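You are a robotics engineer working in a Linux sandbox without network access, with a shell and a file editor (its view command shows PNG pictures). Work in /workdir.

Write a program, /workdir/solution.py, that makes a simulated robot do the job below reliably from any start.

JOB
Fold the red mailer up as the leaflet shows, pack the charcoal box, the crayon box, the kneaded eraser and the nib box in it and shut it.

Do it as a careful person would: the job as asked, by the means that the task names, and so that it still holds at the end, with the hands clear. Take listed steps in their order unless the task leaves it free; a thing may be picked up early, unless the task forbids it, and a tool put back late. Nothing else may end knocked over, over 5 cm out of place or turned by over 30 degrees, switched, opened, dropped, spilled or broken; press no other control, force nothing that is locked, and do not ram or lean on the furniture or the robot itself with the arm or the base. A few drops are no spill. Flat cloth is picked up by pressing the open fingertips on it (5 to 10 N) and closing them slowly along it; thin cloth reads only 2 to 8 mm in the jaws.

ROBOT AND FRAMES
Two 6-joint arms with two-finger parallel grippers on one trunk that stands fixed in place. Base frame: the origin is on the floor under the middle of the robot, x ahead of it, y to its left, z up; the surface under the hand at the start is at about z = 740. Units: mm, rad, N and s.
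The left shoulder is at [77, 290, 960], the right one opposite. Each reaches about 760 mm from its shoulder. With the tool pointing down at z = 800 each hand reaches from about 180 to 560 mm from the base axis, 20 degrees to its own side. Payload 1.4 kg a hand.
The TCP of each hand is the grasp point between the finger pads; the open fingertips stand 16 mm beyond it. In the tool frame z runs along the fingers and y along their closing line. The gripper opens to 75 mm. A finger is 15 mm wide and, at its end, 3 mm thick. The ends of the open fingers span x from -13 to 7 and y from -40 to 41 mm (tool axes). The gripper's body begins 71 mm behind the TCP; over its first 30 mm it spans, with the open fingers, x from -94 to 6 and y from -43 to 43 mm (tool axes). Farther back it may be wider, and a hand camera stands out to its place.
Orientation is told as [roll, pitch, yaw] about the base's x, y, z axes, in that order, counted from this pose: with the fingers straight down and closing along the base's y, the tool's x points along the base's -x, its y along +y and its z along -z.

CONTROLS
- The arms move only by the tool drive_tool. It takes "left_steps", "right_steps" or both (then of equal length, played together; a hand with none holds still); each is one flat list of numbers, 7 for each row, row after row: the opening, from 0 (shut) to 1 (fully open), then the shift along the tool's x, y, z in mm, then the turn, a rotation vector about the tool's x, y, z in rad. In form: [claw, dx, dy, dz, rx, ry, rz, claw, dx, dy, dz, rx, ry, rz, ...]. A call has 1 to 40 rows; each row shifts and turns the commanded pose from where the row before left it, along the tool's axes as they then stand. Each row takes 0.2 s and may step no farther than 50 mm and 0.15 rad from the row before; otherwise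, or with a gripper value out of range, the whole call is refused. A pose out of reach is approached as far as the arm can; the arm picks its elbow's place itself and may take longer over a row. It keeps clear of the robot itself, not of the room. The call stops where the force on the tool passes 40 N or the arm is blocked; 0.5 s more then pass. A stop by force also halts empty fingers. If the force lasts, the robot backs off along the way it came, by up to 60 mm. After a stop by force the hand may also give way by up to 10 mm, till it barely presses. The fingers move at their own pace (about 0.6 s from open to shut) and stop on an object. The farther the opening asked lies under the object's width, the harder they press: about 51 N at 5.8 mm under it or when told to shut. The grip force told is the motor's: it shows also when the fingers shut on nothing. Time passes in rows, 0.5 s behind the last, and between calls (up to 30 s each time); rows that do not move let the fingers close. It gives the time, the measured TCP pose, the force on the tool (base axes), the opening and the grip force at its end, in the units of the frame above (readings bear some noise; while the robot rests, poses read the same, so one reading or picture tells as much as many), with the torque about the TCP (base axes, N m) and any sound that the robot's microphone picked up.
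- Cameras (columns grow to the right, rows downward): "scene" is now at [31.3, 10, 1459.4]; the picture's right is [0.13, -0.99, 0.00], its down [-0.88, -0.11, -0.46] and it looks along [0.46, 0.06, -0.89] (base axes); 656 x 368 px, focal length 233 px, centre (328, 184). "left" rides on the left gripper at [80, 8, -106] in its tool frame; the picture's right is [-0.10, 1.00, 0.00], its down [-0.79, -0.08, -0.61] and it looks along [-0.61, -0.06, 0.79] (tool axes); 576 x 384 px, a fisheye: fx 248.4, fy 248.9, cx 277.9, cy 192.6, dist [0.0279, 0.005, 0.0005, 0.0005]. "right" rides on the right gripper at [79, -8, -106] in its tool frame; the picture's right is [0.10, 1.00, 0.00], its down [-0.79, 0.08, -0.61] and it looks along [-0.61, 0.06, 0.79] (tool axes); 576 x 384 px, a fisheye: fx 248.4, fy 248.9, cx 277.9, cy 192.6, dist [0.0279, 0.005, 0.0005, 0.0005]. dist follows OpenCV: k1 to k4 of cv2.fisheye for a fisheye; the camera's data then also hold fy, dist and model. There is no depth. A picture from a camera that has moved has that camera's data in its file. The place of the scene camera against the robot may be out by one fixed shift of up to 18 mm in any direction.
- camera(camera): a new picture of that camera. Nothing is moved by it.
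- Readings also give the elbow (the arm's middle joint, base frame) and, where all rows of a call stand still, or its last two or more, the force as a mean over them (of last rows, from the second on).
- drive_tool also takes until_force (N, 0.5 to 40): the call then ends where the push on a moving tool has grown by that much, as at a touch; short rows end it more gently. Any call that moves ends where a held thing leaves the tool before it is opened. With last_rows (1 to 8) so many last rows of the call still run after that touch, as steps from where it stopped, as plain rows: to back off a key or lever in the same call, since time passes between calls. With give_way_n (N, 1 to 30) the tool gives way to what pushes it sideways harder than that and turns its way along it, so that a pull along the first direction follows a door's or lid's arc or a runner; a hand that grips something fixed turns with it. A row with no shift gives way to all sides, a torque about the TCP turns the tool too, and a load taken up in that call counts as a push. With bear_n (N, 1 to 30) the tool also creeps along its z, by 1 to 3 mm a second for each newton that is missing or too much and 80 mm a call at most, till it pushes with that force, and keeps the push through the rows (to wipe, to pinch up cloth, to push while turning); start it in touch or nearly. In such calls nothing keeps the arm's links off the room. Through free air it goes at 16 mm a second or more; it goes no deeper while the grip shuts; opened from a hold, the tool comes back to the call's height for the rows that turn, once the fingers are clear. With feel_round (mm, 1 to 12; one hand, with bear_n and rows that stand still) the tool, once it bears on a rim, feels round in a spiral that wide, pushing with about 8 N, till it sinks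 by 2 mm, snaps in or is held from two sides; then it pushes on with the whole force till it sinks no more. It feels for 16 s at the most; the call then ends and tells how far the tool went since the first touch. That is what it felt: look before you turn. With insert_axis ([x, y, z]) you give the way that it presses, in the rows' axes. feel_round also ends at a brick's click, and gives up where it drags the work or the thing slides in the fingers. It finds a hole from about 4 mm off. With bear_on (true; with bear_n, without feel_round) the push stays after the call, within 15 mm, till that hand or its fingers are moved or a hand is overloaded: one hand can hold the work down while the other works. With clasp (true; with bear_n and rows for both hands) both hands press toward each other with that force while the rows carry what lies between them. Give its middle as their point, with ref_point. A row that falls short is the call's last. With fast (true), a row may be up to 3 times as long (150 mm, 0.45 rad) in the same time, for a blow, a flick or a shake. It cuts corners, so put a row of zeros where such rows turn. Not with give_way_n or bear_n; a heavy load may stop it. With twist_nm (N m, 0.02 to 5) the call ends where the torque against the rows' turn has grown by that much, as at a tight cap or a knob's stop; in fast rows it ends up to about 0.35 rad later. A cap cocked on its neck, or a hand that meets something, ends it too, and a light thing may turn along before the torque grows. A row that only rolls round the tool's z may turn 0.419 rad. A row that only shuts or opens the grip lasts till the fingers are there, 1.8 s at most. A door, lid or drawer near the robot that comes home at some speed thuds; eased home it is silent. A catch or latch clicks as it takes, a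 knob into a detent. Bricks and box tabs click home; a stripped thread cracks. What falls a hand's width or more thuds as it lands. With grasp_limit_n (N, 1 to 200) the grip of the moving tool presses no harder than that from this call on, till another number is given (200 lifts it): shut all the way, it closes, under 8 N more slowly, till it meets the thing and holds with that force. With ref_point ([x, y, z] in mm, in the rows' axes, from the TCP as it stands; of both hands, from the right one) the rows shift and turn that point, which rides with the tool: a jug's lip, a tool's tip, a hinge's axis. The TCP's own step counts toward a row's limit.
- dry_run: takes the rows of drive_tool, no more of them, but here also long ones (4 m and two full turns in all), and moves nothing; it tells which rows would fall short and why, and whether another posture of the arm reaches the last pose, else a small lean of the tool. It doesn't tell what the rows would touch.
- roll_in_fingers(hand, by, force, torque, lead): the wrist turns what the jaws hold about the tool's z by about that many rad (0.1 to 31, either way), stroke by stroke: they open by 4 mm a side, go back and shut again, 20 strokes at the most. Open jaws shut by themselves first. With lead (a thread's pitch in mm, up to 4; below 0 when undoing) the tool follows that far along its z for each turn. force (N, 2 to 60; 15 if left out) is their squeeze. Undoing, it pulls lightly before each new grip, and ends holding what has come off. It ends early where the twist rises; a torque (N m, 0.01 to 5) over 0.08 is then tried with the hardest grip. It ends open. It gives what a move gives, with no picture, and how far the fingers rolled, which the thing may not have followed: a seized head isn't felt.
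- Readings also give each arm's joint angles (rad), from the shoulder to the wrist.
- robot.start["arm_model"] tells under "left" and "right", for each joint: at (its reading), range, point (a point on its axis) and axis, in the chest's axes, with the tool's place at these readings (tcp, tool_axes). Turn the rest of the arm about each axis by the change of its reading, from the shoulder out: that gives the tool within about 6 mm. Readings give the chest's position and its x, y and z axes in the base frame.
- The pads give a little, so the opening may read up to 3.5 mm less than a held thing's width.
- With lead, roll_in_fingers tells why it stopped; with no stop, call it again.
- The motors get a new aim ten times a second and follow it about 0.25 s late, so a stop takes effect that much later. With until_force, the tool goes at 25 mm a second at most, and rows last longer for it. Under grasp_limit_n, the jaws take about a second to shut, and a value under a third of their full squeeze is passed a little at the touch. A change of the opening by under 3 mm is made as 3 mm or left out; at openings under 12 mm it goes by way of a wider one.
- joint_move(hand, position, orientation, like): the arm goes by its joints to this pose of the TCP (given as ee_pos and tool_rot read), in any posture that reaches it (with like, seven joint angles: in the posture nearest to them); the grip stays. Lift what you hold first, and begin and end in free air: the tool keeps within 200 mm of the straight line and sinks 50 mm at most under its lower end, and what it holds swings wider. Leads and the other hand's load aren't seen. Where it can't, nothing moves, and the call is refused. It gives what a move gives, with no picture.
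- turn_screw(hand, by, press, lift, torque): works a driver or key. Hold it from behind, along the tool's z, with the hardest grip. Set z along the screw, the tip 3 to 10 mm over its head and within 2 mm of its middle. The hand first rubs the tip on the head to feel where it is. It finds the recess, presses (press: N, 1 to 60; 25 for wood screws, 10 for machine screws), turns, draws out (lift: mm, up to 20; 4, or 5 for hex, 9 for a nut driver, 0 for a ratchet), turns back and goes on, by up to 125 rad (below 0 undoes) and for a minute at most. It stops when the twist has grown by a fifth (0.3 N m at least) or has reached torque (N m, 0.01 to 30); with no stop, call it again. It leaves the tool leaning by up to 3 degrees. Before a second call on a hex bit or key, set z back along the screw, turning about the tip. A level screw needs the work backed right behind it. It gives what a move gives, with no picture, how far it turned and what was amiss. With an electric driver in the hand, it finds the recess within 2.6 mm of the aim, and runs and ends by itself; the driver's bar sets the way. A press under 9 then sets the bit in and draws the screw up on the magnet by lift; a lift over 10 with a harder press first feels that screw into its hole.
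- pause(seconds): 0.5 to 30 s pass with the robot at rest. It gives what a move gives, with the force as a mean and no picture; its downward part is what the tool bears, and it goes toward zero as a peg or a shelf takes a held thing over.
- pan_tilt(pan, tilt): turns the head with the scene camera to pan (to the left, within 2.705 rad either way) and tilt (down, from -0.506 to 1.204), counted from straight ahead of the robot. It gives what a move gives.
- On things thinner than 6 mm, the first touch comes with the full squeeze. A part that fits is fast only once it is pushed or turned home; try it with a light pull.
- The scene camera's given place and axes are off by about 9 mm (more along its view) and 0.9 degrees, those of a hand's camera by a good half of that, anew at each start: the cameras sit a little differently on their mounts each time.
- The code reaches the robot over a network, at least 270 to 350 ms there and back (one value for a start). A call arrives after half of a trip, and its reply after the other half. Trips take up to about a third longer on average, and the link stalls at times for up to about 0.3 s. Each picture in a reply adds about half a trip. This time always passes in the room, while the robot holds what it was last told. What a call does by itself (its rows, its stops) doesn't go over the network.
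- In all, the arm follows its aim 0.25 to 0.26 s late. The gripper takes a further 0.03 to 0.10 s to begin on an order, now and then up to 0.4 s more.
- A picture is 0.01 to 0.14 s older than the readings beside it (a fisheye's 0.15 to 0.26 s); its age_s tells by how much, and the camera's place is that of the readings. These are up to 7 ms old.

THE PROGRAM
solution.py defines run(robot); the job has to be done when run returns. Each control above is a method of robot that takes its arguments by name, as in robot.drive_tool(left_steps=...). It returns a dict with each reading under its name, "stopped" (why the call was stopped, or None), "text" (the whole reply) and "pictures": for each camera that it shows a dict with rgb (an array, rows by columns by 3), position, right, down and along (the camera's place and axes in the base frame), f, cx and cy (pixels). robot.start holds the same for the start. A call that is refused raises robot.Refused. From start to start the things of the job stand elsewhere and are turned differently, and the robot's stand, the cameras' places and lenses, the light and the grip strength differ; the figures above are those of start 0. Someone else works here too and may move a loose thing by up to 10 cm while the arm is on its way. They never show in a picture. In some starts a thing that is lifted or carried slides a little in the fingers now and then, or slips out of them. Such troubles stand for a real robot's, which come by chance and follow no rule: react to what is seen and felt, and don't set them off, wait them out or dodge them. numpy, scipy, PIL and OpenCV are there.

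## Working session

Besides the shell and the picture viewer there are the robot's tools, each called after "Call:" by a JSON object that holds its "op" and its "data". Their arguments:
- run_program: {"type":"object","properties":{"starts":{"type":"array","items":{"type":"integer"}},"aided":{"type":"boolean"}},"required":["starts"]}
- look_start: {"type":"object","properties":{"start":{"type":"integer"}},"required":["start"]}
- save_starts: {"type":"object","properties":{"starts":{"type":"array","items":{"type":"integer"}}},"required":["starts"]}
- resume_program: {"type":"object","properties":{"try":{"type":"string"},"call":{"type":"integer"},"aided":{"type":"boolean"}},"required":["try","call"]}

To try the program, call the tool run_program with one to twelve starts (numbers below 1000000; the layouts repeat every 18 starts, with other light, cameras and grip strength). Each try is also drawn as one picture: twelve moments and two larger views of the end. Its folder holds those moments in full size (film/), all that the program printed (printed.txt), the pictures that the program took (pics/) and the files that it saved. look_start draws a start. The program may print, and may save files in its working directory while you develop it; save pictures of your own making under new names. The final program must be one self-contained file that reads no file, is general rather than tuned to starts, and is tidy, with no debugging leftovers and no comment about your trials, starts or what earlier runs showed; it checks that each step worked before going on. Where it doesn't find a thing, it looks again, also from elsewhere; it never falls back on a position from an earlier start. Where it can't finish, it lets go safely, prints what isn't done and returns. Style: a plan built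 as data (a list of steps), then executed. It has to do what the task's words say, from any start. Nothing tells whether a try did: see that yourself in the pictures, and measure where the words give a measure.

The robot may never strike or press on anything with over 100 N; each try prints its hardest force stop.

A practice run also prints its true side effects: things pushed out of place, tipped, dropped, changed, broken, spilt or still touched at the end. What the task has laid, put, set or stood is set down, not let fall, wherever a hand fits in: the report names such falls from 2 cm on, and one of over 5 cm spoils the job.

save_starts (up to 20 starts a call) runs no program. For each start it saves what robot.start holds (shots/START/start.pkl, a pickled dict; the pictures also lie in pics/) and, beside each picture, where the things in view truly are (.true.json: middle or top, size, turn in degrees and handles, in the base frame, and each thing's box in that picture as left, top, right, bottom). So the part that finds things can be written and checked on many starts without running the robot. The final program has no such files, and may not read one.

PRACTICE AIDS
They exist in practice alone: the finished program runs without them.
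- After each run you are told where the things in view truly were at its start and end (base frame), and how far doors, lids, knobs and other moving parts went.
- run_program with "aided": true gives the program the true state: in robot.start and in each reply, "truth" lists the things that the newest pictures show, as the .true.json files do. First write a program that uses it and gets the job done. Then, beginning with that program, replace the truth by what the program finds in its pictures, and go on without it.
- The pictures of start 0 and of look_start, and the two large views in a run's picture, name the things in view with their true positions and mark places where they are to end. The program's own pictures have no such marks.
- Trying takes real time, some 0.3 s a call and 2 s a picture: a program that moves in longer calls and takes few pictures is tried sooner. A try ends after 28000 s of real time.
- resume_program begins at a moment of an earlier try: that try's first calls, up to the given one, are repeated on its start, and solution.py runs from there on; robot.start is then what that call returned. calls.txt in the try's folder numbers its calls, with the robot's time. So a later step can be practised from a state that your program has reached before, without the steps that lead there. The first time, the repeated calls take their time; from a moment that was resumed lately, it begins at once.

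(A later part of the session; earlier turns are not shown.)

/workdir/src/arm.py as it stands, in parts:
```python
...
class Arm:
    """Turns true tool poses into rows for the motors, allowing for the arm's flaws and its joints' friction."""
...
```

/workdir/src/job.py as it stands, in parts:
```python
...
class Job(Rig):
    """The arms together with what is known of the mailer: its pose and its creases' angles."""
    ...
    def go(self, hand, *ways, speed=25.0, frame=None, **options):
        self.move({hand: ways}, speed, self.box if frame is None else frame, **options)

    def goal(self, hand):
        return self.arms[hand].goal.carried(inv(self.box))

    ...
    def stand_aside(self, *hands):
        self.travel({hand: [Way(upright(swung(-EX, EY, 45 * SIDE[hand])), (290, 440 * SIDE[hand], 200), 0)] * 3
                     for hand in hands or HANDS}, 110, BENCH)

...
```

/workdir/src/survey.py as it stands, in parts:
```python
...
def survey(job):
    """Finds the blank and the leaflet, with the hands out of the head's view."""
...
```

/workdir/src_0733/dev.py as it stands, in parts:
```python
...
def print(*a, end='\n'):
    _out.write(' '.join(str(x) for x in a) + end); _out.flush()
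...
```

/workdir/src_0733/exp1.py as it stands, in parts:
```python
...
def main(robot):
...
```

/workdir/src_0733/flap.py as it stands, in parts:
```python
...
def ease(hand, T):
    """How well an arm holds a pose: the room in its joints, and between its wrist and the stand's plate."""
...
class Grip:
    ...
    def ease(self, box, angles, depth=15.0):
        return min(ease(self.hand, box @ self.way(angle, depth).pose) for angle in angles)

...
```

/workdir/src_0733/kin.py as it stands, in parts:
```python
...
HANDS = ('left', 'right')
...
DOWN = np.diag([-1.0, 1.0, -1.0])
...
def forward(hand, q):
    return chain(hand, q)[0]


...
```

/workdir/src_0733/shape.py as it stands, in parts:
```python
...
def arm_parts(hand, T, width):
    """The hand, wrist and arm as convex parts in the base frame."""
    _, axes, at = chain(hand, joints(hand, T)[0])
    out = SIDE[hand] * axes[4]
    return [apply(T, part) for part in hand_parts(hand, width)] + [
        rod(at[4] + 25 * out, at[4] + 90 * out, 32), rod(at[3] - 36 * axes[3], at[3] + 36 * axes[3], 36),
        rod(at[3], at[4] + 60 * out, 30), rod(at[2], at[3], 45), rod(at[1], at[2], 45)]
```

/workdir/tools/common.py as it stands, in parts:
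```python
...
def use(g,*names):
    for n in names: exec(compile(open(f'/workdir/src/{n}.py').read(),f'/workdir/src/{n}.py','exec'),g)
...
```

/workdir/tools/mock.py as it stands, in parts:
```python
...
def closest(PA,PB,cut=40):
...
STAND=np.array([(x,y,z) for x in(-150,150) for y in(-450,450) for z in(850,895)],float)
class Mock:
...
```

```bash
cd /workdir && cat src/lid.py src/items.py src/dev.py src/devjob.py src/m4.py src/m5.py src/m6.py src/m7.py; cat tools/common.py tools/check.py tools/mock.py tools/layouts.py
```

```text
def on_lid(job, lid):
    """Flat coordinates of the lid and its flaps -> the box's axes, with the lid at this angle."""
    return frames({**job.angles, 'lid': lid})['lid'] @ pose(None, -CARD / 2 * EZ)


def tip_tuck(job, s):
    """Pinches the tuck flap and folds it far over by laying the lid back under it."""
    hand, grip = WORKER[s], Grip(WORKER[s], 'tuck', (s * 50, 203.8), 45.6, s, 38)

    def way(lid, slope, depth=22.0, opening=0.0, share=0.0):
        return grip.way(slope - lid, depth, opening, 5 * share, 270 * share).carried(on_lid(job, lid))
    lid = job.angles['lid']
    slope = np.clip(lid + job.angles['tuck'], 20, 60)
    job.travel({hand: [way(lid, slope, -25, 50), way(lid, slope, -5, 50)]}, 150)
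    job.go(hand, way(lid, slope, opening=50), *[way(lid, slope)] * 3, speed=7)
    job.note('pinch', hand)
    job.go(hand, *[way(*np.array([lid, slope]) * (1 - t) + np.array([-68, 75]) * t, share=min(1, 3 * t))
                   for t in np.linspace(0.1, 1, 8)], *[way(-68, 75, share=1)] * 15, speed=7)
    job.note('tipped', hand, *HANDS)
    job.go(hand, way(-50, 66, share=0.4), way(-30, 55), way(-8, 70), speed=8)
    job.note('back', hand, *HANDS)
    job.angles.update(lid=-27, tuck=80)
    job.go(hand, way(-27, 53), *[way(-27, 53, opening=40)] * 2, way(-27, 53, -25, 40),
           way(-27, 53, -25, 40).but([s * 90, 0, -10]), speed=14)


def tip_wing(job, s):
    """Pinches a wing of the lid and turns it to the front."""
    hand, name = WORKER[s], 'wing' + TAG[s]
    grip = Grip(hand, name, (s * 86.9, 156), 43.1, s, -10)

    def way(angle, depth=14.0, opening=0.0, torque=0.0):
        return grip.way(angle, depth, opening, torque=torque).carried(on_lid(job, job.angles['lid']))
    start = max(12.0, job.angles[name])
    job.travel({hand: [way(start, -30, 50).but(-40 * EY), way(start, -25, 50), way(start, -5, 50)]}, 100)
    job.go(hand, way(start, opening=50), *[way(start)] * 3, speed=7)
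    job.note('pinch', hand)
    job.go(hand, *[way(angle, torque=100) for angle in np.linspace(start + 15, 100, 5)], *[way(100, torque=100)] * 8, speed=8)
    job.note('tipped', hand)
    job.angles[name] = 54
    job.go(hand, way(54), *[way(54, opening=40)] * 2, way(54, -30, 40), speed=12)


def fold_wing(job, s):
    hand, name = WORKER[s], 'wing' + TAG[s]

    def way(angle, share=1.0, radius=31.0):
        T = frames({**job.angles, 'lid': job.angles['lid'] - share * np.interp(angle, (90, 160), (0, 12)), name: angle})[name]
        azimuth = np.interp(angle, (30, 90, 165), (12, 28, 64))
        R = tool(swung(swung(s * EX, -EY, azimuth), EZ, 20), swung(s * EX, -EY, azimuth + 90))
        return Way(R, apply(T, (s * (86.9 + radius), 152, -CARD / 2)), 0, share * 85 / radius * T[:3, 2], CORNER)
    rest = job.angles[name]
    start = way(rest - 30, 0)
    job.travel({hand: [start.but([s * 35, -25, 0]), start.but(25 * s * EX), start]})
    job.go(hand, *[way(rest + t * (168 - rest), min(1, 2 * t)) for t in np.linspace(0, 1, 9)], *[way(168)] * 20, speed=8)
    job.angles[name] = 165
    job.note('wing', hand, hand, 'scene')
    job.angles[name] = 92
    job.go(hand, way(130, 0.5), way(100, 0.1), way(65, 0), way(65, 0).but([s * 40, -20, 0]), speed=10)


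def hold_side(job, s):
    """Bears down on the top of a side wall."""
    R = leaning(s, 36, 28)
    way = Way(R, (s * 95.5, -30, 56), 0, -18 * EZ, fingertip(R, -EZ, 0, 2.5))
    job.travel({WORKER[s]: [way.free([s * 30, 0, 35]), way.free(12 * EZ)]}, 80)
    job.go(WORKER[s], way.free(-2 * EZ), way, speed=4)
    job.note('hold', WORKER[s])


def shut(job, s):
    """One fingertip pulls the lid over, the other squeezes the tuck flap in and leads it down behind the front wall."""
    hand, rest, tuck = WORKER[s], job.angles['lid'], job.angles['tuck']

    def moment(lid):
        return np.interp(lid - rest, (0, 3, 30, 60), (0, 40, 170, 220))

    def pull(lid, opening=74.0):
        R = tool(swung(EZ, -EY, np.interp(lid, (15, 45), (12, -2))), s * EX, np.interp(lid, (5, 45), (40, 10)))
        T = on_lid(job, lid)
        at = apply(T, (s * 15, 203.8, 0)) - np.interp(lid, (-10, 12), (22, 31)) * swung(EZ, -EY, max(lid, 12))
        return Way(R, at, opening, moment(lid) / np.interp(lid, (5, 20), (99, 68)) * T[:3, 2], fingertip(R, EY, opening, 0.7))

    def astride(lid, y, z, tilt, opening):
        R = tool(swung(EZ, -EY, tilt), s * EX, 10)
        return Way(R, (s * 15, y, z), opening, -moment(lid) / (51.6 - y - opening / 2) * EZ, fingertip(R, -EY, opening, 0.7))

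    def squeeze(lid, tuck, reach):
        T = frames({**job.angles, 'lid': lid, 'tuck': tuck})
        a, b = [apply(T[name], (0, 203.8 + y, -CARD / 2)) for name, y in (('tuck', reach), ('lid', -reach))]
        return astride(lid, a[1], a[2], lid + tuck / 2 - 90, 4 * round(np.linalg.norm(a - b) / 4 - 0.4))
    start = pull(rest).but(11 * EY)
    job.travel({hand: [start.but([s * 140, -12, 48]), start.but([0, -12, 48])]}, 150)
    job.go(hand, start, speed=15)
    job.note('touch', hand, *HANDS)
    for angles in ((rest, rest + 3, rest + 12, 0), (12, 25, 38, 51)):
        job.go(hand, *[pull(angle) for angle in angles], speed=6)
        job.note('lid%d' % angles[-1], hand, *HANDS)
    job.go(hand, *[pull(51, opening) for opening in (68, 62, 56, 52)],
           *[squeeze(*at) for at in np.linspace((49, 84, 32), (55, 118, 30), 10)], speed=3)
    job.note('squeezed', hand, *HANDS)
    job.go(hand, astride(62, -38, 74, 24, 32), astride(73, -42, 62, 24, 32), speed=4)
    job.note('in', hand, *HANDS)
    job.go(hand, astride(74, -48, 60, 21, 38), astride(76, -55, 60, 15, 45), speed=2)
    job.note('free', hand, *HANDS)
    job.go(hand, astride(84, -61, 58, 6, 45), astride(90, -65, 57, -2, 45), speed=1.5)
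    job.note('down', hand, *HANDS)
    for press in (10, 20):
        job.go(hand, job.goal(hand).but(force=-press * EZ))
        job.note('press', hand, *HANDS)
    job.let_up(hand, 40 * EZ)
ITEMS = {'charcoal box': (82.0, 32.0), 'kneaded eraser': (42.0, 32.0), 'nib box': (52.0, 26.0),
         'crayon box': (70.0, 30.0)}
SLOTS = {"charcoal box": -17.0, "kneaded eraser": -60.0, "nib box": 63.0, "crayon box": 25.0}
ITEM_HEIGHT, ITEM_SQUEEZE, PACK_LEAN = 16.0, 6.0, 39.0
PADS = np.array([2.0, 0.0, 11.0])


def footprint(name, margin=0.0):
    x, y = np.array(ITEMS[name]) / 2 + margin
    return block((-x, 0, x), (-y, 0, y), [0])


def gap_to(name, place, points):
    """How far the nearest of some points is from an item."""
    half = np.r_[ITEMS[name], ITEM_HEIGHT] / 2
    return np.linalg.norm(np.maximum(np.abs(apply(inv(place), points) - half * EZ) - half, 0), axis=-1).min()


def grasps(job, name, place, leans, stretch=False):
    """Ways to hold an item, in its own axes, as (merit, hand, way); with stretch, also awkward ones."""
    length, width = ITEMS[name]
    sides = [(s * EX, width, length) for s in (-1, 1)] + [(s * EY, length, width) for s in (-1, 1) if stretch]
    for hand, (camera, span, depth), lean, near in product(HANDS, sides, leans, (0, 1) if stretch else (0,)):
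        way = Way(tool(EZ, camera, lean), 9.5 * EZ + near * (depth / 2 - 7) * camera, min(75.0, span + 22), point=PADS)
        tips = apply(place @ way.pose, TIP + block((-8, 8), (-way.opening / 2 - 3, way.opening / 2 + 3), [0]))
        if span < 72 and all(gap_to(other, at, tips) > 3 for other, at in job.items.items() if other != name):
            room = min(ease(hand, place @ way.but(z * EZ).pose) for z in (0, 35))
            yield min(room, 0.1 if span > 60 or near or lean > 48 else 0.4 if span > width else 0.5), hand, way


def packable(job, name, place):
    return max((room for room, _, _ in grasps(job, name, place, [PACK_LEAN])), default=-1.0)


def in_the_way(job, name, place, margin):
    """Whether an item there lies where the blank will sweep or the hands will work."""
    corners = apply(place, footprint(name, margin))
    middles = np.array([apply(box, MIDDLE) for box in slide(job.box, job.sideways())])
    return (np.linalg.norm(corners[:, None] - middles, axis=2).min() < 228
            or ((corners[:, 0] < middles[-1, 0] + 45) & (np.abs(corners[:, 1] + 35) < 305)).any())


def parking_spot(job, name, hand, way):
    options, start = [], job.items[name][:3, 3]
    for x, y in product(np.arange(job.near + 30, job.far - 60, 20), np.arange(-400, job.leftmost + 1, 20)):
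        for yaw in np.radians([0, -30 * np.sign(y)]) if y * SIDE[hand] > 200 else ():
            spot = on_table(x, y, yaw + np.pi * (way.R[0, 0] > 0.5))
            if in_the_way(job, name, spot, 10) or any(gap_to(other, at, apply(spot, footprint(name))) < 35
                                                      for other, at in job.items.items() if other != name):
                continue
            room = min(ease(hand, spot @ way.pose), packable(job, name, spot), 0.35)
            options.append((room - np.linalg.norm(spot[:3, 3] - start) / 3000, spot))
    return easiest(options)


def pick(job, name, hand, way, lift):
    """Takes an item off the table, after a look at it from just above; tells whether it is held."""
    for _ in range(3):
        was = job.items[name]
        job.travel({hand: [way.but(45 * EZ, opening=75)]}, job.clear_height(), was)
        job.find(name, hand)
        if np.abs(apply(was, footprint(name)) - apply(job.items[name], footprint(name))).max() < 15:
            break
    place = job.items[name]
    job.go(hand, way.but(22 * EZ), way, way, speed=10, frame=place)
    job.go(hand, *[way.but(opening=0)] * 6, frame=place, grasp_limit_n=ITEM_SQUEEZE)
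    job.go(hand, way.but(lift * EZ, opening=0), speed=15, frame=place)
    return holds(job, hand)


def holds(job, hand):
    return job.arms[hand].width > 18


def set_down(job, hand, way, place, spare, away):
    job.go(hand, way.but(6 * EZ, opening=0), way.but(-EZ, opening=0), way.but(-EZ, opening=0), speed=6, frame=place)
    opened = way.but(opening=job.arms[hand].width + spare)
    job.go(hand, opened, opened, opened.but(0.25 * away), opened.but(away), speed=15, frame=place, grasp_limit_n=200)


def park(job, name):
    hand, way = easiest([(merit * (1 - abs(way.R[2, 0] + 0.5) / 10), (hand, way))
                         for merit, hand, way in grasps(job, name, job.items[name], (0, 20, 35, 45, 51), True)], 0.0)
    spot = parking_spot(job, name, hand, way)
    if pick(job, name, hand, way, 22):
        job.travel({hand: [way.but(22 * EZ, opening=0)]}, 0, spot)
        job.items[name] = spot
    set_down(job, hand, way, job.items[name], 22, 50 * EZ)


def pack(job, name):
    """Carries an item over the front wall, in under the lid's flap, and sets it down in its place in the row."""
    hand, way = easiest((merit, (hand, way)) for merit, hand, way in grasps(job, name, job.items[name], [PACK_LEAN]))
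    if not pick(job, name, hand, way, 22):
        return set_down(job, hand, way, job.items[name], 22, 50 * EZ)
    x, held = SLOTS[name], way.but(opening=0)

    def place(y, z, pitch=0.0, x=x):
        R = turn(-0.004 * SLOTS[name] * EY) @ turn(np.radians(pitch) * EX) @ turn(-np.sign(way.R[0, 0]) * np.pi / 2 * EZ)
        return pose(R, (x, y, CARD + z + 0.06 * abs(SLOTS[name])))
    job.travel({hand: [held.carried(place(-30, 25, x=-165 * SIDE[hand]))]})
    job.go(hand, held.carried(place(-30, 66, 8, -150 * SIDE[hand])), held.carried(place(-25, 66, 8)))
    job.note('over', hand)
    job.go(hand, *[held.carried(place(*at)) for at in ((-2, 64, 8), (0, 35, 8), (3, 15, 4))], speed=12)
    set_down(job, hand, way, job.box @ place(4, 0), 5, 20 * EZ)
    job.note('down', hand)
    free = way.but(opening=job.goal(hand).opening)
    job.go(hand, *[free.carried(place(*at)) for at in ((-12, 35, 6), (-30, 66, 8), (-30, 66, 8, -150 * SIDE[hand]))])
    job.items[name] = job.box @ place(4, 0)
import pickle as _pk


class Logged:
    def __init__(self, robot):
        self.r = robot; self.start = robot.start; self.Refused = robot.Refused
        self.log = [('start', {}, self._slim(robot.start))]; self.notes = []; self.states = {}

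    def _slim(self, r):
        r = dict(r)
        r['pictures'] = {c: {k: v for k, v in p.items() if k != 'rgb'} for c, p in r.get('pictures', {}).items()}
        return r

    def __getattr__(self, name):
        def f(**kw):
            try:
                r = getattr(self.r, name)(**kw)
            except self.Refused as e:
                self.log.append((name, kw, {'refused': str(e), 'pictures': {}}))
                raise
            self.log.append((name, kw, self._slim(r)))
            return r
        return f

    def note(self, *a):
        self.notes.append((len(self.log) - 1,) + a)

    def dump(self):
        _pk.dump((self.log, self.notes), open('log.pkl', 'wb')); _pk.dump(self.states, open('states.pkl', 'wb'))


_out = open('out.txt', 'w')


def print(*a, end='\n'):
    _out.write(' '.join(str(x) for x in a) + end); _out.flush()
np.set_printoptions(suppress=True, linewidth=200)
SHORT={'front wall':'front','back wall':'back','lid':'lid','lid tuck flap':'tuck','tuck flap':'tuck'}
for _t,_n in (('L','left'),('R','right')):
    SHORT.update({_n+' '+k:v+' '+_t for k,v in {'front ear':'front ear','back ear':'back ear','outer wall':'outer','wall top':'top','inner wall':'inner','lid wing':'wing'}.items()})
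class Dev(Job):
    def __init__(s,robot):
        Job.__init__(s,robot); s.r=robot
        for h in HANDS: s.arms[h].flaws=np.array(CAL[h]); s.arms[h].rest(s.arms[h].width if s.arms[h].width>15 else 0)
        s.off=on_table(*PLACE)@inv(on_table(377,3,np.radians(-87))); s.true=s.box=on_table(*PLACE); s.ang={}; s.things={}
        s.far,s.near,s.leftmost=725,307,350
        s.items={n:s.off@on_table(x,y,np.radians(a)) for n,(x,y,a) in zip(ITEMS,((542,316,-117),(378,283,107),(585,-254,97),(357,-305,-44)))}
        robot.job=s
        if RESUME:
            st=_pk.loads(RESUME)
            for h,d in st.pop('arms').items(): d['goal']=Way(*d['goal']);s.arms[h].__dict__.update(d)
            s.__dict__.update(st)
    def sync(s):
        if hasattr(s,'mock'): return
        for h in HANDS:
            r=s.r.joint_move(hand=h,position=s.r.start[h+'_ee_pos'],orientation=s.r.start[h+'_tool_rot'])
        for h,a in s.arms.items(): a.read(r);a.rest(75)
        r=s.r.pause(seconds=.5)
        for h,a in s.arms.items(): a.command=read_pose(s.r.start,h)
        s.home();s.look()
        for h in HANDS: s.note('sync',h)
    def state(s):
        st={k:v for k,v in s.__dict__.items() if k in('box','angles','rests','items','far','near','leftmost','ang','carrying','true','packed','head','holder')}
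        st['arms']={h:dict(a.__dict__,goal=(a.goal.R,a.goal.at,a.goal.opening,a.goal.force,a.goal.point,a.goal.torque)) for h,a in s.arms.items()}
        return _pk.dumps(st)
    def find(s,name,h):
        if hasattr(s,'mock'): return
        print('%3d'%(FIRST+len(s.r.log)-1),'find',name,end='');s.peek(h);print((place_of(inv(s.items[name])@s.things[name])*[1,1,57.3]).round(0));s.items[name]=s.things[name]
    def move(s,*a,**k):
        n=len(s.heard)
        try: Job.move(s,*a,**k)
        finally:
            ex=[l for l in s.heard[n:].split('\n') if l and not l.startswith(('left_','right_','left joints','right joints','chest','head','time'))]
            if ex: print('TEXT',ex)
            if not hasattr(s,'mock'): s.r.states[FIRST+len(s.r.log)-1]=s.state()
    def peek(s,*cams):
        old=dict(s.ang);s.fresh=set()
        for c in cams:
            for t in s.r.camera(camera=c)['truth']:
                if t['name']=='red mailer':
                    s.true=s.off@on_table(*t['centre'][:2],np.radians(t['yaw'])); s.m=t
                elif 'now' in t: n=SHORT.get(t['name'][11:],t['name'][11:]);s.ang[n]=t['now'];s.fresh.add(n)
                elif 'centre' in t and 'yaw' in t: s.things[t['name']]=s.off@on_table(*t['centre'][:2],np.radians(t['yaw']))
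        print('  | box',(place_of(inv(s.box)@s.true)*[1,1,57.3]).round(0),'z',s.m['centre'][2]-741,'tilt',s.m['tilt'],{k:v for k,v in s.ang.items() if abs(v-old.get(k,0))>1.6})
    def note(s,tag,h,*cams):
        a=s.arms[h];g=s.goal(h)
        print('%3d'%(FIRST+len(s.r.log)-1),tag,h[0],s.where(h,g.point).round(1),'goal',g.at.round(1),'F',(s.box[:3,:3].T@a.felt(g.point)).round(1),'w',a.width,end='')
        s.peek(*(cams or [h]))
    def look(s,*cams):
        print('%3d'%(FIRST+len(s.r.log)-1),'look',end='');s.peek(*(cams or ('scene','left','right')))
        s.items.update({k:v for k,v in s.things.items() if k in ITEMS}); s.box=s.true; s.angles.update({k:v for k,v in s.ang.items() if k in PANELS and k in s.fresh}); s.r.states[FIRST+len(s.r.log)-1]=s.state()
def run(robot):
    robot=Logged(robot)
    try: main(Dev(robot))
    except Exception:
        import traceback;print(traceback.format_exc()[-700:])
    finally: robot.dump()
def main(job):
    job.go('right',job.goal('right').but(40*EZ,opening=75),grasp_limit_n=200);job.look()
    for name in ITEMS:
        if in_the_way(job,name,job.items[name],0) or packable(job,name,job.items[name])<.2: park(job,name);job.find(name,'scene');print(place_of(job.items[name]))
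    for i in range(2):
        drag(job,job.sideways());job.look('scene')
        if len(slide(job.box,job.sideways()))<2: break
    job.home('left')
    for i in range(3): raise_front(job,'right');job.look('scene','right')
    for i in range(3): raise_back(job,'left','right');job.look('scene','left')
def main(job):
    press_home(job,1);job.home('right');release_front(job,1);job.home('left');job.look();hold_front(job,1);job.look('scene','right');job.angles['back']=90
    tip_tuck(job,1);job.look('scene','right')
    tip_wing(job,1);job.look('right');fold_wing(job,1);job.home('right');job.look()
    release_front(job,1);job.home('left');job.look()
    hold_front(job,-1);job.look('right','scene')
    tip_wing(job,-1);job.look('left');fold_wing(job,-1);job.home('left');job.look()
    release_front(job,-1);job.home('right');job.look()
    for name in ('kneaded eraser','nib box','charcoal box','crayon box'):
        pack(job,name);job.home();job.look();print(name,(place_of(inv(job.box)@job.items[name])*[1,1,57.3]).round(0))
    lower_lid(job,1);job.look();shut(job,1);job.home('right');job.look()
def main(job):
    job.sync();hold_side(job,-1);shut(job,1);job.let_up('left',np.array([-30,0,35]));job.home();job.look();job.robot.pause(seconds=10);job.look()
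def main(job):
    job.home('right');release_front(job,1);job.home();job.box=job.facing();hold_front(job,1);press_home(job,1);job.look('scene','right');job.angles['back']=90
    tip_tuck(job,1);job.look('scene','right')
    tip_wing(job,1);job.look('right');fold_wing(job,1);job.home('right');job.look()
    release_front(job,1);job.home('left');job.look()
    hold_front(job,-1);job.look('right','scene')
    tip_wing(job,-1);job.look('left');fold_wing(job,-1);job.home('left');job.look()
    release_front(job,-1);job.home('right');job.look()
    for name in ('kneaded eraser','nib box','charcoal box','crayon box'):
        pack(job,name);job.home();job.look();print(name,(place_of(inv(job.box)@job.items[name])*[1,1,57.3]).round(0))
    lower_lid(job,1);job.look();shut(job,1);job.home('right');job.look()
import sys,glob,pickle,json,os
import numpy as np,cv2
np.set_printoptions(precision=2,suppress=True,linewidth=200)
sys.path.insert(0,'/workdir/tools')
from mont import mont,rd
def use(g,*names):
    for n in names: exec(compile(open(f'/workdir/src/{n}.py').read(),f'/workdir/src/{n}.py','exec'),g)
def load(n):
    d=rd(n); log,notes=pickle.load(open(d+'/log.pkl','rb'))
    return d,log,notes
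def shots(n):
    """(call index, camera, picture, last reading, reply)"""
    d,log,notes=load(n); out=[]; last=None
    fs=sorted(glob.glob(d+'/pics/*.png'),key=lambda f:int(os.path.basename(f).split('_')[0]))
    calls=[(i,c) for i,(name,kw,r) in enumerate(log) if i>0 for c in r['pictures']]
    off=int(os.path.basename(fs[-1]).split('_')[0])-calls[-1][0] if calls else 0
    for i,(name,kw,r) in enumerate(log):
        if 'left_ee_pos' in r: last=r
        for c,p in r['pictures'].items():
            p=dict(p); 
            if i==0: f=f'{d}/pics/000_{c}.png'
            else: f=fs[len(fs)-len(calls)+calls.index((i,c))]
            if not os.path.exists(f): continue
            p['rgb']=cv2.imread(f)[:,:,::-1].copy(); p['file']=os.path.basename(f)
            out.append((i,c,p,last,r))
    return out
import sys;sys.path.insert(0,'/workdir/tools')
from view import *
import traceback
os.chdir('/tmp');g={};exec(compile(open('/workdir/solution.py').read(),'/workdir/solution.py','exec'),g);g['print']=lambda *a,**k:None
m=Mock(g,1);x=g['Dev'](m);rows={h:[] for h in x.arms};x.mock=True
orig=g['Arm'].row;total=[0];shots=[]
def row(a,w):
    r=orig(a,w);rows[a.hand].append((w.pose,w.opening,min(a.solve(w)[1],g['joints'](a.hand,a.command)[1]),a.command));return r
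g['Arm'].row=row
def drive(**kw):
    n=max(map(len,rows.values()));best=(99,-1,-1);st=(99,-1,-1);low=(999,-1);room=9;far=0;total[0]+=n*.2+.9
    S={k:v for k,v in slabs(g,x.box,x.angles).items() if x.angles['back']<=70 or k not in('lid','tuck','wing L','wing R')};names=list(S);card=((99,0,0),'');lid=((99,0,0),'')
    U={k:v for k,v in slabs(g,x.box,{**x.angles,'back':90,'tuck':max(15,x.angles['tuck'])}).items() if k in('lid','tuck','wing L','wing R')} if x.angles['back']>70 else {}
    for k in list(range(0,n,3))+[n-1]:
        P={};C={}
        for h,a in x.arms.items():
            T,o,r,c=rows[h][k] if rows[h] else (a.goal.pose,a.goal.opening,9,a.command);C[h]=g['arm_parts'](h,c,o);P[h]=g['arm_parts'](h,T,o);room=min(room,r)
            if rows[h]:
                st=min(st,closest(P[h][:-1],[STAND],99),closest(C[h][:-1],[STAND],99));low=min([low]+[(p[:,2].min()-740,i) for i,p in enumerate(P[h]) if i not in(0,5,1,6)])
                Q=np.vstack(P[h]);far=max(far,(Q[:,0]-.15*(Q[:,2]-740)).max())
        card=min([card]+[(closest([p for i,p in enumerate(P[h]) if i not in(0,1,5,6)],list(S.values()),99),h+' row %d/%d'%(k,n)) for h in rows])
        if U: lid=min([lid]+[(closest([p+1e3*(i in(0,1,5,6)) for i,p in enumerate(P[h])],list(U.values()),99),h+' row %d/%d'%(k,n)) for h in rows])
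        best=min(best,closest(P['left'],P['right'],99),closest(C['left'],C['right'],99))
    m.n+=1
    if card[0][0]<(5 if card[0][1] in(0,3) else 14): print(m.n,'card',card[1],'%.0f'%card[0][0],[n for i,n in enumerate(NAMES) if i not in(0,1,5,6)][card[0][1]],names[card[0][2]],[s.name for s in traceback.extract_stack() if 'solution' in s.filename][1])
    if lid[0][0]<15: print(m.n,'LID',lid[1],'%.0f'%lid[0][0],NAMES[lid[0][1]],list(U)[lid[0][2]],[s.name for s in traceback.extract_stack() if 'solution' in s.filename][1])
    if best[0]<20 or st[0]<20 or low[0]<8 or room<.08 or far>x.far-8:
        f=[s for s in traceback.extract_stack() if 'solution' in s.filename and s.name not in('move','go','travel','main')]
        print(m.n,'/'.join(s.name+':%d'%s.lineno for s in f),[h for h in rows if rows[h]],'arms %.0f %s %s'%(best[0],NAMES[best[1]],NAMES[best[2]]),'stand %.0f %s'%(st[0],NAMES[st[1]]),'low %.0f %s'%(low[0],NAMES[low[1]]),'room %.2f'%room,'far %d'%(far-x.far))
    r={'text':'left_','stopped':None}
    for h,a in x.arms.items():
        T=g['forward'](h,a.aim);rows[h].clear()
        r.update({h+'_ee_pos':T[:3,3],h+'_tool_rot':g['Rot'].from_matrix(T[:3,:3]@g['DOWN']).as_euler('xyz'),h+'_grip_width':max(2,a.goal.opening),h+'_force':[0,0,0],h+'_grasp_force':0})
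    m.log.append((0,0,r));return r
m.drive_tool=drive;m.pause=lambda **k:None
def note(tag,*a): shots.append((tag,x.box.copy(),dict(x.angles),{h:(a.goal.pose,a.goal.opening) for h,a in x.arms.items()}))
x.look=lambda *a:None;x.note=note
x.far=float(os.environ.get('FAR',x.far))
try: g['main'](x);print('ok',m.n,'calls %.0f s'%total[0])
except g['Trouble'] as e: print('call',m.n+1,e,{h:a.aim.round(2) for h,a in x.arms.items()},[s.name+':%d'%s.lineno for s in traceback.extract_tb(e.__traceback__)][1:-3])
pickle.dump(shots,open('/tmp/shots.pkl','wb'))
from common import *
from scipy.spatial import ConvexHull
from scipy.optimize import nnls
NAMES=['f-0','f-1','f-2','f-3','f-4','f+0','f+1','f+2','f+3','f+4','body','block','cyl','stick','cam','m5','m4','l4','fore','upper']
def cdist(A,B,cut=40):
    g=np.maximum(np.maximum(A.min(0)-B.max(0),B.min(0)-A.max(0)),0)
    if np.linalg.norm(g)>cut: return np.linalg.norm(g)
    c=A.mean(0);M=np.zeros((5,len(A)+len(B)));M[:3]=np.vstack([A-c,c-B]).T;M[3,:len(A)]=1e4;M[4,len(A):]=1e4
    return nnls(M,np.array([0,0,0,1e4,1e4]),maxiter=2000)[1]
def closest(PA,PB,cut=40):
    best=(cut,-1,-1)
    la=np.array([p.min(0) for p in PA]);ha=np.array([p.max(0) for p in PA]);lb=np.array([p.min(0) for p in PB]);hb=np.array([p.max(0) for p in PB])
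    g=np.linalg.norm(np.maximum(np.maximum(la[:,None]-hb[None],lb[None]-ha[:,None]),0),axis=2)
    for k in np.argsort(g.ravel()):
        i,j=divmod(k,len(PB))
        if g[i,j]>=best[0]: break
        d=cdist(PA[i],PB[j],1e9)
        if d<best[0]: best=(d,i,j)
    return best
STAND=np.array([(x,y,z) for x in(-150,150) for y in(-450,450) for z in(850,895)],float)
class Mock:
    Refused=RuntimeError
    def __init__(s,g,start):
        s.g=g;s.start=pickle.load(open(f'/workdir/shots/{start}/start.pkl','rb'));s.x=None;s.n=0;s.log=[0]
L=[(362,-55,70),(377,3,-87),(465,150,-43),(354,-79,-129),(486,-78,139),(476,15,-107),(442,-68,85),(399,-32,93),(409,67,111),(460,33,-61),(431,23,-73),(428,-80,-77),(432,-74,-63),(410,-9,-172),(431,-78,-97),(316,-28,-79),(329,-65,-67),(464,122,-80)]
foot=[640,725,710,655,780,705,700,710,620,800,710,730,680,680,680,600,670,655]
```

```bash
cd /workdir && cat > go.sh <<'EOF'
#!/bin/bash
# go.sh main.py [run call]
cd /workdir; python tools/res.py $2 $3; ./build.sh kin.py cam.py model.py calib.py shape.py eyes.py arm.py flap.py job.py survey.py walls.py sides.py lid.py items.py dev.py cal1.py res.py devjob.py $1 && python tools/check.py
EOF
sed -i 's/rod(at\[2\], at\[3\], 45), rod(at\[1\], at\[2\], 45)\]/rod(at[2], at[3], 68), rod(at[1], at[2], 60)]/' src/shape.py
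cat > /tmp/t.py <<'EOF'
import sys;sys.path.insert(0,'/workdir/tools')
from mock import *
g={};use(g,'kin','cam','model','calib','shape','eyes','arm','flap','job','survey');globals().update(g)
for st in range(18):
    m=Mock(g,st);job=Job(m);rows={h:[] for h in HANDS}
    def drive(**kw):
        r={'text':'','stopped':None}
        for h,a in job.arms.items():
            T=forward(h,a.aim)
            r.update({h+'_ee_pos':T[:3,3],h+'_tool_rot':Rot.from_matrix(T[:3,:3]@DOWN).as_euler('xyz'),h+'_grip_width':max(2,a.goal.opening)})
        return r
    m.drive_tool=drive
    rec=[]
    old=Arm.row
    def row(a,w):
        rec.append((a.hand,w));return old(a,w)
    Arm.row=row
    job.stand_aside();Arm.row=old
    print(st,len(rec)//2,min(ease(h,w.pose) for h,w in rec).round(2),min(closest(arm_parts(h,w.pose,w.opening)[:-2],[STAND],99) for h,w in rec[::3]))
EOF
python /tmp/t.py
```

```text
0 14 0.14 (99, -1, -1)
1 14 0.15 (99, -1, -1)
2 17 0.16 (99, -1, -1)
3 17 0.06 (99, -1, -1)
4 14 0.04 (99, -1, -1)
5 17 0.05 (99, -1, -1)
6 14 0.23 (99, -1, -1)
7 14 0.14 (99, -1, -1)
8 17 0.28 (99, -1, -1)
9 14 0.27 (99, -1, -1)
10 14 0.11 (99, -1, -1)
11 14 0.22 (99, -1, -1)
12 17 0.27 (99, -1, -1)
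13 14 0.24 (99, -1, -1)
14 17 0.16 (99, -1, -1)
15 17 0.06 (99, -1, -1)
16 14 0.03 (99, -1, -1)
17 14 0.31 (99, -1, -1)
```

```bash
cd /workdir && ./build.sh kin.py cam.py model.py calib.py shape.py eyes.py arm.py flap.py job.py survey.py dev.py m8.py
```

```text
(no output)
```

Call:
{"op": "run_program", "data": {"starts": [1,12,15,8], "aided": true}}

```text
start 1: the program ran to its end; ended at 146 s after 64 calls; force stops 0; side effects: none; picture: runs/075_start1/film.png
truly, at the start (base frame, mm): red mailer middle [377.0, 3.0, 741.0], turned -87.0 degrees; charcoal box middle [542.0, 316.0, 748.0], turned -117.0 degrees; red mailer inside top [381.0, 3.0, 743.0], turned -87.0 degrees; crayon box middle [357.0, -305.0, 748.0], turned -44.0 degrees; kneaded eraser middle [378.0, 283.0, 748.0], turned 107.0 degrees; nib box middle [585.0, -254.0, 748.0], turned 97.0 degrees; red mailer right front ear middle [306.0, -118.0, 741.0], turned to -0.0 degrees (shut 90.0, open 0.0); red mailer left front ear middle [295.0, 117.0, 741.0], turned to -0.0 degrees (shut 90.0, open 0.0); red mailer left wall top middle [370.0, 158.0, 741.0], turned to -0.0 degrees (shut 90.0, open 0.0); red mailer left inner wall middle [368.0, 187.0, 741.0], turned to 0.0 degrees (shut 90.0, open 0.0); red mailer left outer wall middle [371.0, 128.0, 741.0], turned to -0.0 degrees (shut 90.0, open 0.0); red mailer right outer wall middle [383.0, -122.0, 741.0], turned to -0.0 degrees (shut 90.0, open 0.0); red mailer right wall top middle [384.0, -152.0, 741.0], turned to -0.0 degrees (shut 90.0, open 0.0); red mailer right inner wall middle [386.0, -180.0, 741.0], turned to 0.0 degrees (shut 90.0, open 0.0); red mailer front wall middle [299.0, -1.0, 741.0],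 turned to 0.0 degrees (shut 90.0, open 0.0); red mailer left back ear middle [448.0, 124.0, 741.0], turned to 0.0 degrees (shut 90.0, open 0.0)
truly, at the end (base frame, mm): red mailer middle [377.0, 3.0, 741.0], turned -87.0 degrees; charcoal box middle [542.0, 316.0, 748.0], turned -117.0 degrees; red mailer inside top [381.0, 3.0, 743.0], turned -87.0 degrees; crayon box middle [357.0, -305.0, 748.0], turned -44.0 degrees; kneaded eraser middle [378.0, 283.0, 748.0], turned 107.0 degrees; nib box middle [585.0, -254.0, 748.0], turned 97.0 degrees; red mailer left inner wall middle [368.0, 187.0, 741.0], turned to 0.0 degrees (shut 90.0, open 0.0); red mailer right inner wall middle [386.0, -180.0, 741.0], turned to 0.0 degrees (shut 90.0, open 0.0); red mailer left wall top middle [370.0, 158.0, 741.0], turned to -0.0 degrees (shut 90.0, open 0.0); red mailer right wall top middle [384.0, -152.0, 741.0], turned to -0.0 degrees (shut 90.0, open 0.0); red mailer left outer wall middle [371.0, 128.0, 741.0], turned to -0.0 degrees (shut 90.0, open 0.0); red mailer left front ear middle [295.0, 117.0, 741.0], turned to -0.0 degrees (shut 90.0, open 0.0); red mailer right front ear middle [306.0, -118.0, 741.0], turned to -0.0 degrees (shut 90.0, open 0.0); red mailer right outer wall middle [383.0, -122.0, 741.0], turned to -0.0 degrees (shut 90.0, open 0.0); red mailer left back ear middle [448.0, 124.0, 741.0], turned to 0.0 degrees (shut 90.0, open 0.0); red mailer right back ear middle [459.0, -110.0, 741.0], turned to 0.0 degrees (shut 90.0, open 0.0)
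truly, parts that move: red mailer right front ear turns from 90 (shut) to 0 (open) degrees: -0 at the start, -0 to -0 on the way, -0 at the end; red mailer left front ear turns from 90 (shut) to 0 (open) degrees: -0 at the start, -0 to -0 on the way, -0 at the end; red mailer left wall top turns from 90 (shut) to 0 (open) degrees: -0 at the start, -0 to -0 on the way, -0 at the end; red mailer left inner wall turns from 90 (shut) to 0 (open) degrees: 0 at the start, 0 to 0 on the way, 0 at the end; red mailer left outer wall turns from 90 (shut) to 0 (open) degrees: -0 at the start, -0 to -0 on the way, -0 at the end; red mailer right outer wall turns from 90 (shut) to 0 (open) degrees: -0 at the start, -0 to -0 on the way, -0 at the end; red mailer right wall top turns from 90 (shut) to 0 (open) degrees: -0 at the start, -0 to -0 on the way, -0 at the end; red mailer right inner wall turns from 90 (shut) to 0 (open) degrees: 0 at the start, 0 to 0 on the way, 0 at the end

start 12: the program ran to its end; ended at 146 s after 64 calls; force stops 0; side effects: none; picture: runs/075_start12/film.png
truly, at the start (base frame, mm): red mailer middle [432.0, -74.0, 741.0], turned -63.0 degrees; charcoal box middle [323.0, 251.0, 748.0], turned -128.0 degrees; red mailer inside top [436.0, -72.0, 743.0], turned -63.0 degrees; crayon box middle [408.0, -296.0, 748.0], turned 111.0 degrees; kneaded eraser middle [439.0, 132.0, 748.0], turned 175.0 degrees; nib box middle [327.0, -313.0, 748.0], turned 117.0 degrees; red mailer left front ear middle [310.0, -5.0, 741.0], turned to -0.0 degrees (shut 90.0, open 0.0); red mailer left inner wall middle [348.0, 89.0, 741.0], turned to 0.0 degrees (shut 90.0, open 0.0); red mailer left wall top middle [361.0, 64.0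, 741.0], turned to -0.0 degrees (shut 90.0, open 0.0); red mailer left outer wall middle [375.0, 37.0, 741.0], turned to -0.0 degrees (shut 90.0, open 0.0); red mailer right front ear middle [418.0, -213.0, 741.0], turned to -0.0 degrees (shut 90.0, open 0.0); red mailer front wall middle [363.0, -110.0, 741.0], turned to 0.0 degrees (shut 90.0, open 0.0); red mailer left back ear middle [446.0, 65.0, 741.0], turned to 0.0 degrees (shut 90.0, open 0.0); red mailer right outer wall middle [490.0, -185.0, 741.0], turned to -0.0 degrees (shut 90.0, open 0.0); red mailer right wall top middle [503.0, -211.0, 741.0], turned to -0.0 degrees (shut 90.0, open 0.0); red mailer right inner wall middle [517.0, -237.0, 741.0], turned to 0.0 degrees (shut 90.0, open 0.0)
truly, at the end (base frame, mm): red mailer middle [432.0, -74.0, 741.0], turned -63.0 degrees; charcoal box middle [323.0, 251.0, 748.0], turned -128.0 degrees; red mailer inside top [436.0, -72.0, 743.0], turned -63.0 degrees; crayon box middle [408.0, -296.0, 748.0], turned 111.0 degrees; kneaded eraser middle [439.0, 132.0, 748.0], turned 175.0 degrees; nib box middle [327.0, -313.0, 748.0], turned 117.0 degrees; red mailer right front ear middle [418.0, -213.0, 741.0], turned to -0.0 degrees (shut 90.0, open 0.0); red mailer right wall top middle [503.0, -211.0, 741.0], turned to -0.0 degrees (shut 90.0, open 0.0); red mailer right inner wall middle [517.0, -237.0, 741.0], turned to 0.0 degrees (shut 90.0, open 0.0); red mailer right outer wall middle [490.0, -185.0, 741.0], turned to -0.0 degrees (shut 90.0, open 0.0); red mailer front wall middle [363.0, -110.0, 741.0], turned to 0.0 degrees (shut 90.0, open 0.0); red mailer left inner wall middle [348.0, 89.0, 741.0], turned to 0.0 degrees (shut 90.0, open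 0.0); red mailer left wall top middle [361.0, 64.0, 741.0], turned to -0.0 degrees (shut 90.0, open 0.0); red mailer left back ear middle [446.0, 65.0, 741.0], turned to 0.0 degrees (shut 90.0, open 0.0); red mailer left outer wall middle [375.0, 37.0, 741.0], turned to -0.0 degrees (shut 90.0, open 0.0); red mailer right back ear middle [554.0, -143.0, 741.0], turned to 0.0 degrees (shut 90.0, open 0.0)
truly, parts that move: red mailer left front ear turns from 90 (shut) to 0 (open) degrees: -0 at the start, -0 to -0 on the way, -0 at the end; red mailer left inner wall turns from 90 (shut) to 0 (open) degrees: 0 at the start, 0 to 0 on the way, 0 at the end; red mailer left wall top turns from 90 (shut) to 0 (open) degrees: -0 at the start, -0 to -0 on the way, -0 at the end; red mailer left outer wall turns from 90 (shut) to 0 (open) degrees: -0 at the start, -0 to -0 on the way, -0 at the end; red mailer right front ear turns from 90 (shut) to 0 (open) degrees: -0 at the start, -0 to -0 on the way, -0 at the end; red mailer front wall turns from 90 (shut) to 0 (open) degrees: 0 at the start, 0 to 0 on the way, 0 at the end; red mailer left back ear turns from 90 (shut) to 0 (open) degrees: 0 at the start, 0 to 0 on the way, 0 at the end; red mailer right outer wall turns from 90 (shut) to 0 (open) degrees: -0 at the start, -0 to -0 on the way, -0 at the end

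start 15: the program ran to its end; ended at 149 s after 64 calls; force stops 0; side effects: none; picture: runs/075_start15/film.png
truly, at the start (base frame, mm): red mailer middle [316.0, -28.0, 741.0], turned -79.0 degrees; charcoal box middle [475.0, 261.0, 748.0], turned -109.0 degrees; red mailer inside top [320.0, -28.0, 743.0], turned -79.0 degrees; crayon box middle [289.0, -315.0, 748.0], turned 172.0 degrees; kneaded eraser middle [485.0, 355.0, 748.0], turned -39.0 degrees; nib box middle [508.0, -176.0, 748.0], turned -161.0 degrees; red mailer right outer wall middle [340.0, -151.0, 741.0], turned to -0.0 degrees (shut 90.0, open 0.0); red mailer right front ear middle [263.0, -158.0, 741.0], turned to -0.0 degrees (shut 90.0, open 0.0); red mailer right wall top middle [345.0, -180.0, 741.0], turned to -0.0 degrees (shut 90.0, open 0.0); red mailer front wall middle [240.0, -43.0, 741.0], turned to 0.0 degrees (shut 90.0, open 0.0); red mailer right back ear middle [414.0, -129.0, 741.0], turned to 0.0 degrees (shut 90.0, open 0.0); red mailer right inner wall middle [351.0, -209.0, 741.0], turned to 0.0 degrees (shut 90.0, open 0.0); red mailer back wall middle [393.0, -13.0, 741.0], turned to -0.0 degrees (shut 90.0, open 0.0); red mailer right lid wing middle [488.0, -103.0, 741.0], turned to 0.0 degrees (shut 90.0, open 0.0); red mailer lid middle [468.0, 1.0, 741.0], turned to -0.0 degrees (shut 90.0, open 0.0); red mailer left outer wall middle [292.0, 94.0, 741.0], turned to -0.0 degrees (shut 90.0, open 0.0)
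truly, at the end (base frame, mm): red mailer middle [316.0, -28.0, 741.0], turned -79.0 degrees; charcoal box middle [475.0, 261.0, 748.0], turned -109.0 degrees; red mailer inside top [320.0, -28.0, 743.0], turned -79.0 degrees; crayon box middle [289.0, -315.0, 748.0], turned 172.0 degrees; kneaded eraser middle [485.0, 355.0, 748.0], turned -39.0 degrees; nib box middle [508.0, -176.0, 748.0], turned -161.0 degrees; red mailer right inner wall middle [351.0, -209.0, 741.0], turned to 0.0 degrees (shut 90.0, open 0.0); red mailer right wall top middle [345.0, -180.0, 741.0], turned to -0.0 degrees (shut 90.0, open 0.0); red mailer right outer wall middle [340.0, -151.0, 741.0], turned to -0.0 degrees (shut 90.0, open 0.0); red mailer left inner wall middle [281.0, 152.0, 741.0], turned to 0.0 degrees (shut 90.0, open 0.0); red mailer right front ear middle [263.0, -158.0, 741.0], turned to -0.0 degrees (shut 90.0, open 0.0); red mailer left wall top middle [286.0, 124.0, 741.0], turned to -0.0 degrees (shut 90.0, open 0.0); red mailer right back ear middle [414.0, -129.0, 741.0], turned to 0.0 degrees (shut 90.0, open 0.0); red mailer left back ear middle [369.0, 101.0, 741.0], turned to 0.0 degrees (shut 90.0, open 0.0); red mailer left outer wall middle [292.0, 94.0, 741.0], turned to -0.0 degrees (shut 90.0, open 0.0); red mailer left lid wing middle [448.0, 105.0, 741.0], turned to 0.0 degrees (shut 90.0, open 0.0)
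truly, parts that move: red mailer right outer wall turns from 90 (shut) to 0 (open) degrees: -0 at the start, -0 to -0 on the way, -0 at the end; red mailer right front ear turns from 90 (shut) to 0 (open) degrees: -0 at the start, -0 to -0 on the way, -0 at the end; red mailer right wall top turns from 90 (shut) to 0 (open) degrees: -0 at the start, -0 to -0 on the way, -0 at the end; red mailer front wall turns from 90 (shut) to 0 (open) degrees: 0 at the start, 0 to 0 on the way, 0 at the end; red mailer right back ear turns from 90 (shut) to 0 (open) degrees: 0 at the start, 0 to 0 on the way, 0 at the end; red mailer right inner wall turns from 90 (shut) to 0 (open) degrees: 0 at the start, 0 to 0 on the way, 0 at the end; red mailer back wall turns from 90 (shut) to 0 (open) degrees: -0 at the start, -0 to -0 on the way, -0 at the end; red mailer right lid wing turns from 90 (shut) to 0 (open) degrees: 0 at the start, 0 to 0 on the way, 0 at the end

start 8: the program ran to its end; ended at 145 s after 64 calls; force stops 0; side effects: none; picture: runs/075_start8/film.png
truly, at the start (base frame, mm): red mailer middle [409.0, 67.0, 741.0], turned 111.0 degrees; charcoal box middle [368.0, 353.0, 748.0], turned 37.0 degrees; red mailer inside top [405.0, 65.0, 743.0], turned 111.0 degrees; crayon box middle [407.0, -269.0, 748.0], turned 60.0 degrees; kneaded eraser middle [481.0, 293.0, 748.0], turned 76.0 degrees; nib box middle [485.0, -312.0, 748.0], turned -100.0 degrees; red mailer left lid wing middle [302.0, -88.0, 741.0], turned to 0.0 degrees (shut 90.0, open 0.0); red mailer right inner wall middle [343.0, 239.0, 741.0], turned to 0.0 degrees (shut 90.0, open 0.0); red mailer right wall top middle [353.0, 211.0, 741.0], turned to 0.0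 degrees (shut 90.0, open 0.0); red mailer right outer wall middle [364.0, 184.0, 741.0], turned to -0.0 degrees (shut 90.0, open 0.0); red mailer left back ear middle [379.0, -70.0, 741.0], turned to 0.0 degrees (shut 90.0, open 0.0); red mailer right back ear middle [295.0, 149.0, 741.0], turned to 0.0 degrees (shut 90.0, open 0.0); red mailer right front ear middle [438.0, 204.0, 741.0], turned to -0.0 degrees (shut 90.0, open 0.0); red mailer lid middle [264.0, 12.0, 741.0], turned to -0.0 degrees (shut 90.0, open 0.0); red mailer left outer wall middle [453.0, -50.0, 741.0], turned to -0.0 degrees (shut 90.0, open 0.0); red mailer left wall top middle [464.0, -78.0, 741.0], turned to -0.0 degrees (shut 90.0, open 0.0)
truly, at the end (base frame, mm): red mailer middle [409.0, 67.0, 741.0], turned 111.0 degrees; charcoal box middle [368.0, 353.0, 748.0], turned 37.0 degrees; red mailer inside top [405.0, 65.0, 743.0], turned 111.0 degrees; crayon box middle [407.0, -269.0, 748.0], turned 60.0 degrees; kneaded eraser middle [481.0, 293.0, 748.0], turned 76.0 degrees; nib box middle [485.0, -312.0, 748.0], turned -100.0 degrees; red mailer right inner wall middle [343.0, 239.0, 741.0], turned to 0.0 degrees (shut 90.0, open 0.0); red mailer right wall top middle [353.0, 211.0, 741.0], turned to 0.0 degrees (shut 90.0, open 0.0); red mailer right outer wall middle [364.0, 184.0, 741.0], turned to -0.0 degrees (shut 90.0, open 0.0); red mailer right front ear middle [438.0, 204.0, 741.0], turned to -0.0 degrees (shut 90.0, open 0.0); red mailer right back ear middle [295.0, 149.0, 741.0], turned to 0.0 degrees (shut 90.0, open 0.0); red mailer left lid wing middle [302.0, -88.0, 741.0], turned to 0.0 degrees (shut 90.0, open 0.0); red mailer left inner wall middle [475.0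, -105.0, 741.0], turned to -0.0 degrees (shut 90.0, open 0.0); red mailer left back ear middle [379.0, -70.0, 741.0], turned to 0.0 degrees (shut 90.0, open 0.0); red mailer right lid wing middle [226.0, 110.0, 741.0], turned to 0.0 degrees (shut 90.0, open 0.0); red mailer left wall top middle [464.0, -78.0, 741.0], turned to -0.0 degrees (shut 90.0, open 0.0)
truly, parts that move: red mailer left lid wing turns from 90 (shut) to 0 (open) degrees: 0 at the start, 0 to 0 on the way, 0 at the end; red mailer right inner wall turns from 90 (shut) to 0 (open) degrees: 0 at the start, 0 to 0 on the way, 0 at the end; red mailer right wall top turns from 90 (shut) to 0 (open) degrees: 0 at the start, 0 to 0 on the way, 0 at the end; red mailer right outer wall turns from 90 (shut) to 0 (open) degrees: -0 at the start, -0 to -0 on the way, -0 at the end; red mailer left back ear turns from 90 (shut) to 0 (open) degrees: 0 at the start, 0 to 0 on the way, 0 at the end; red mailer right back ear turns from 90 (shut) to 0 (open) degrees: 0 at the start, 0 to 0 on the way, 0 at the end; red mailer right front ear turns from 90 (shut) to 0 (open) degrees: -0 at the start, -0 to -0 on the way, -0 at the end; red mailer lid turns from 90 (shut) to 0 (open) degrees: -0 at the start, -0 to -0 on the way, -0 at the end
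```

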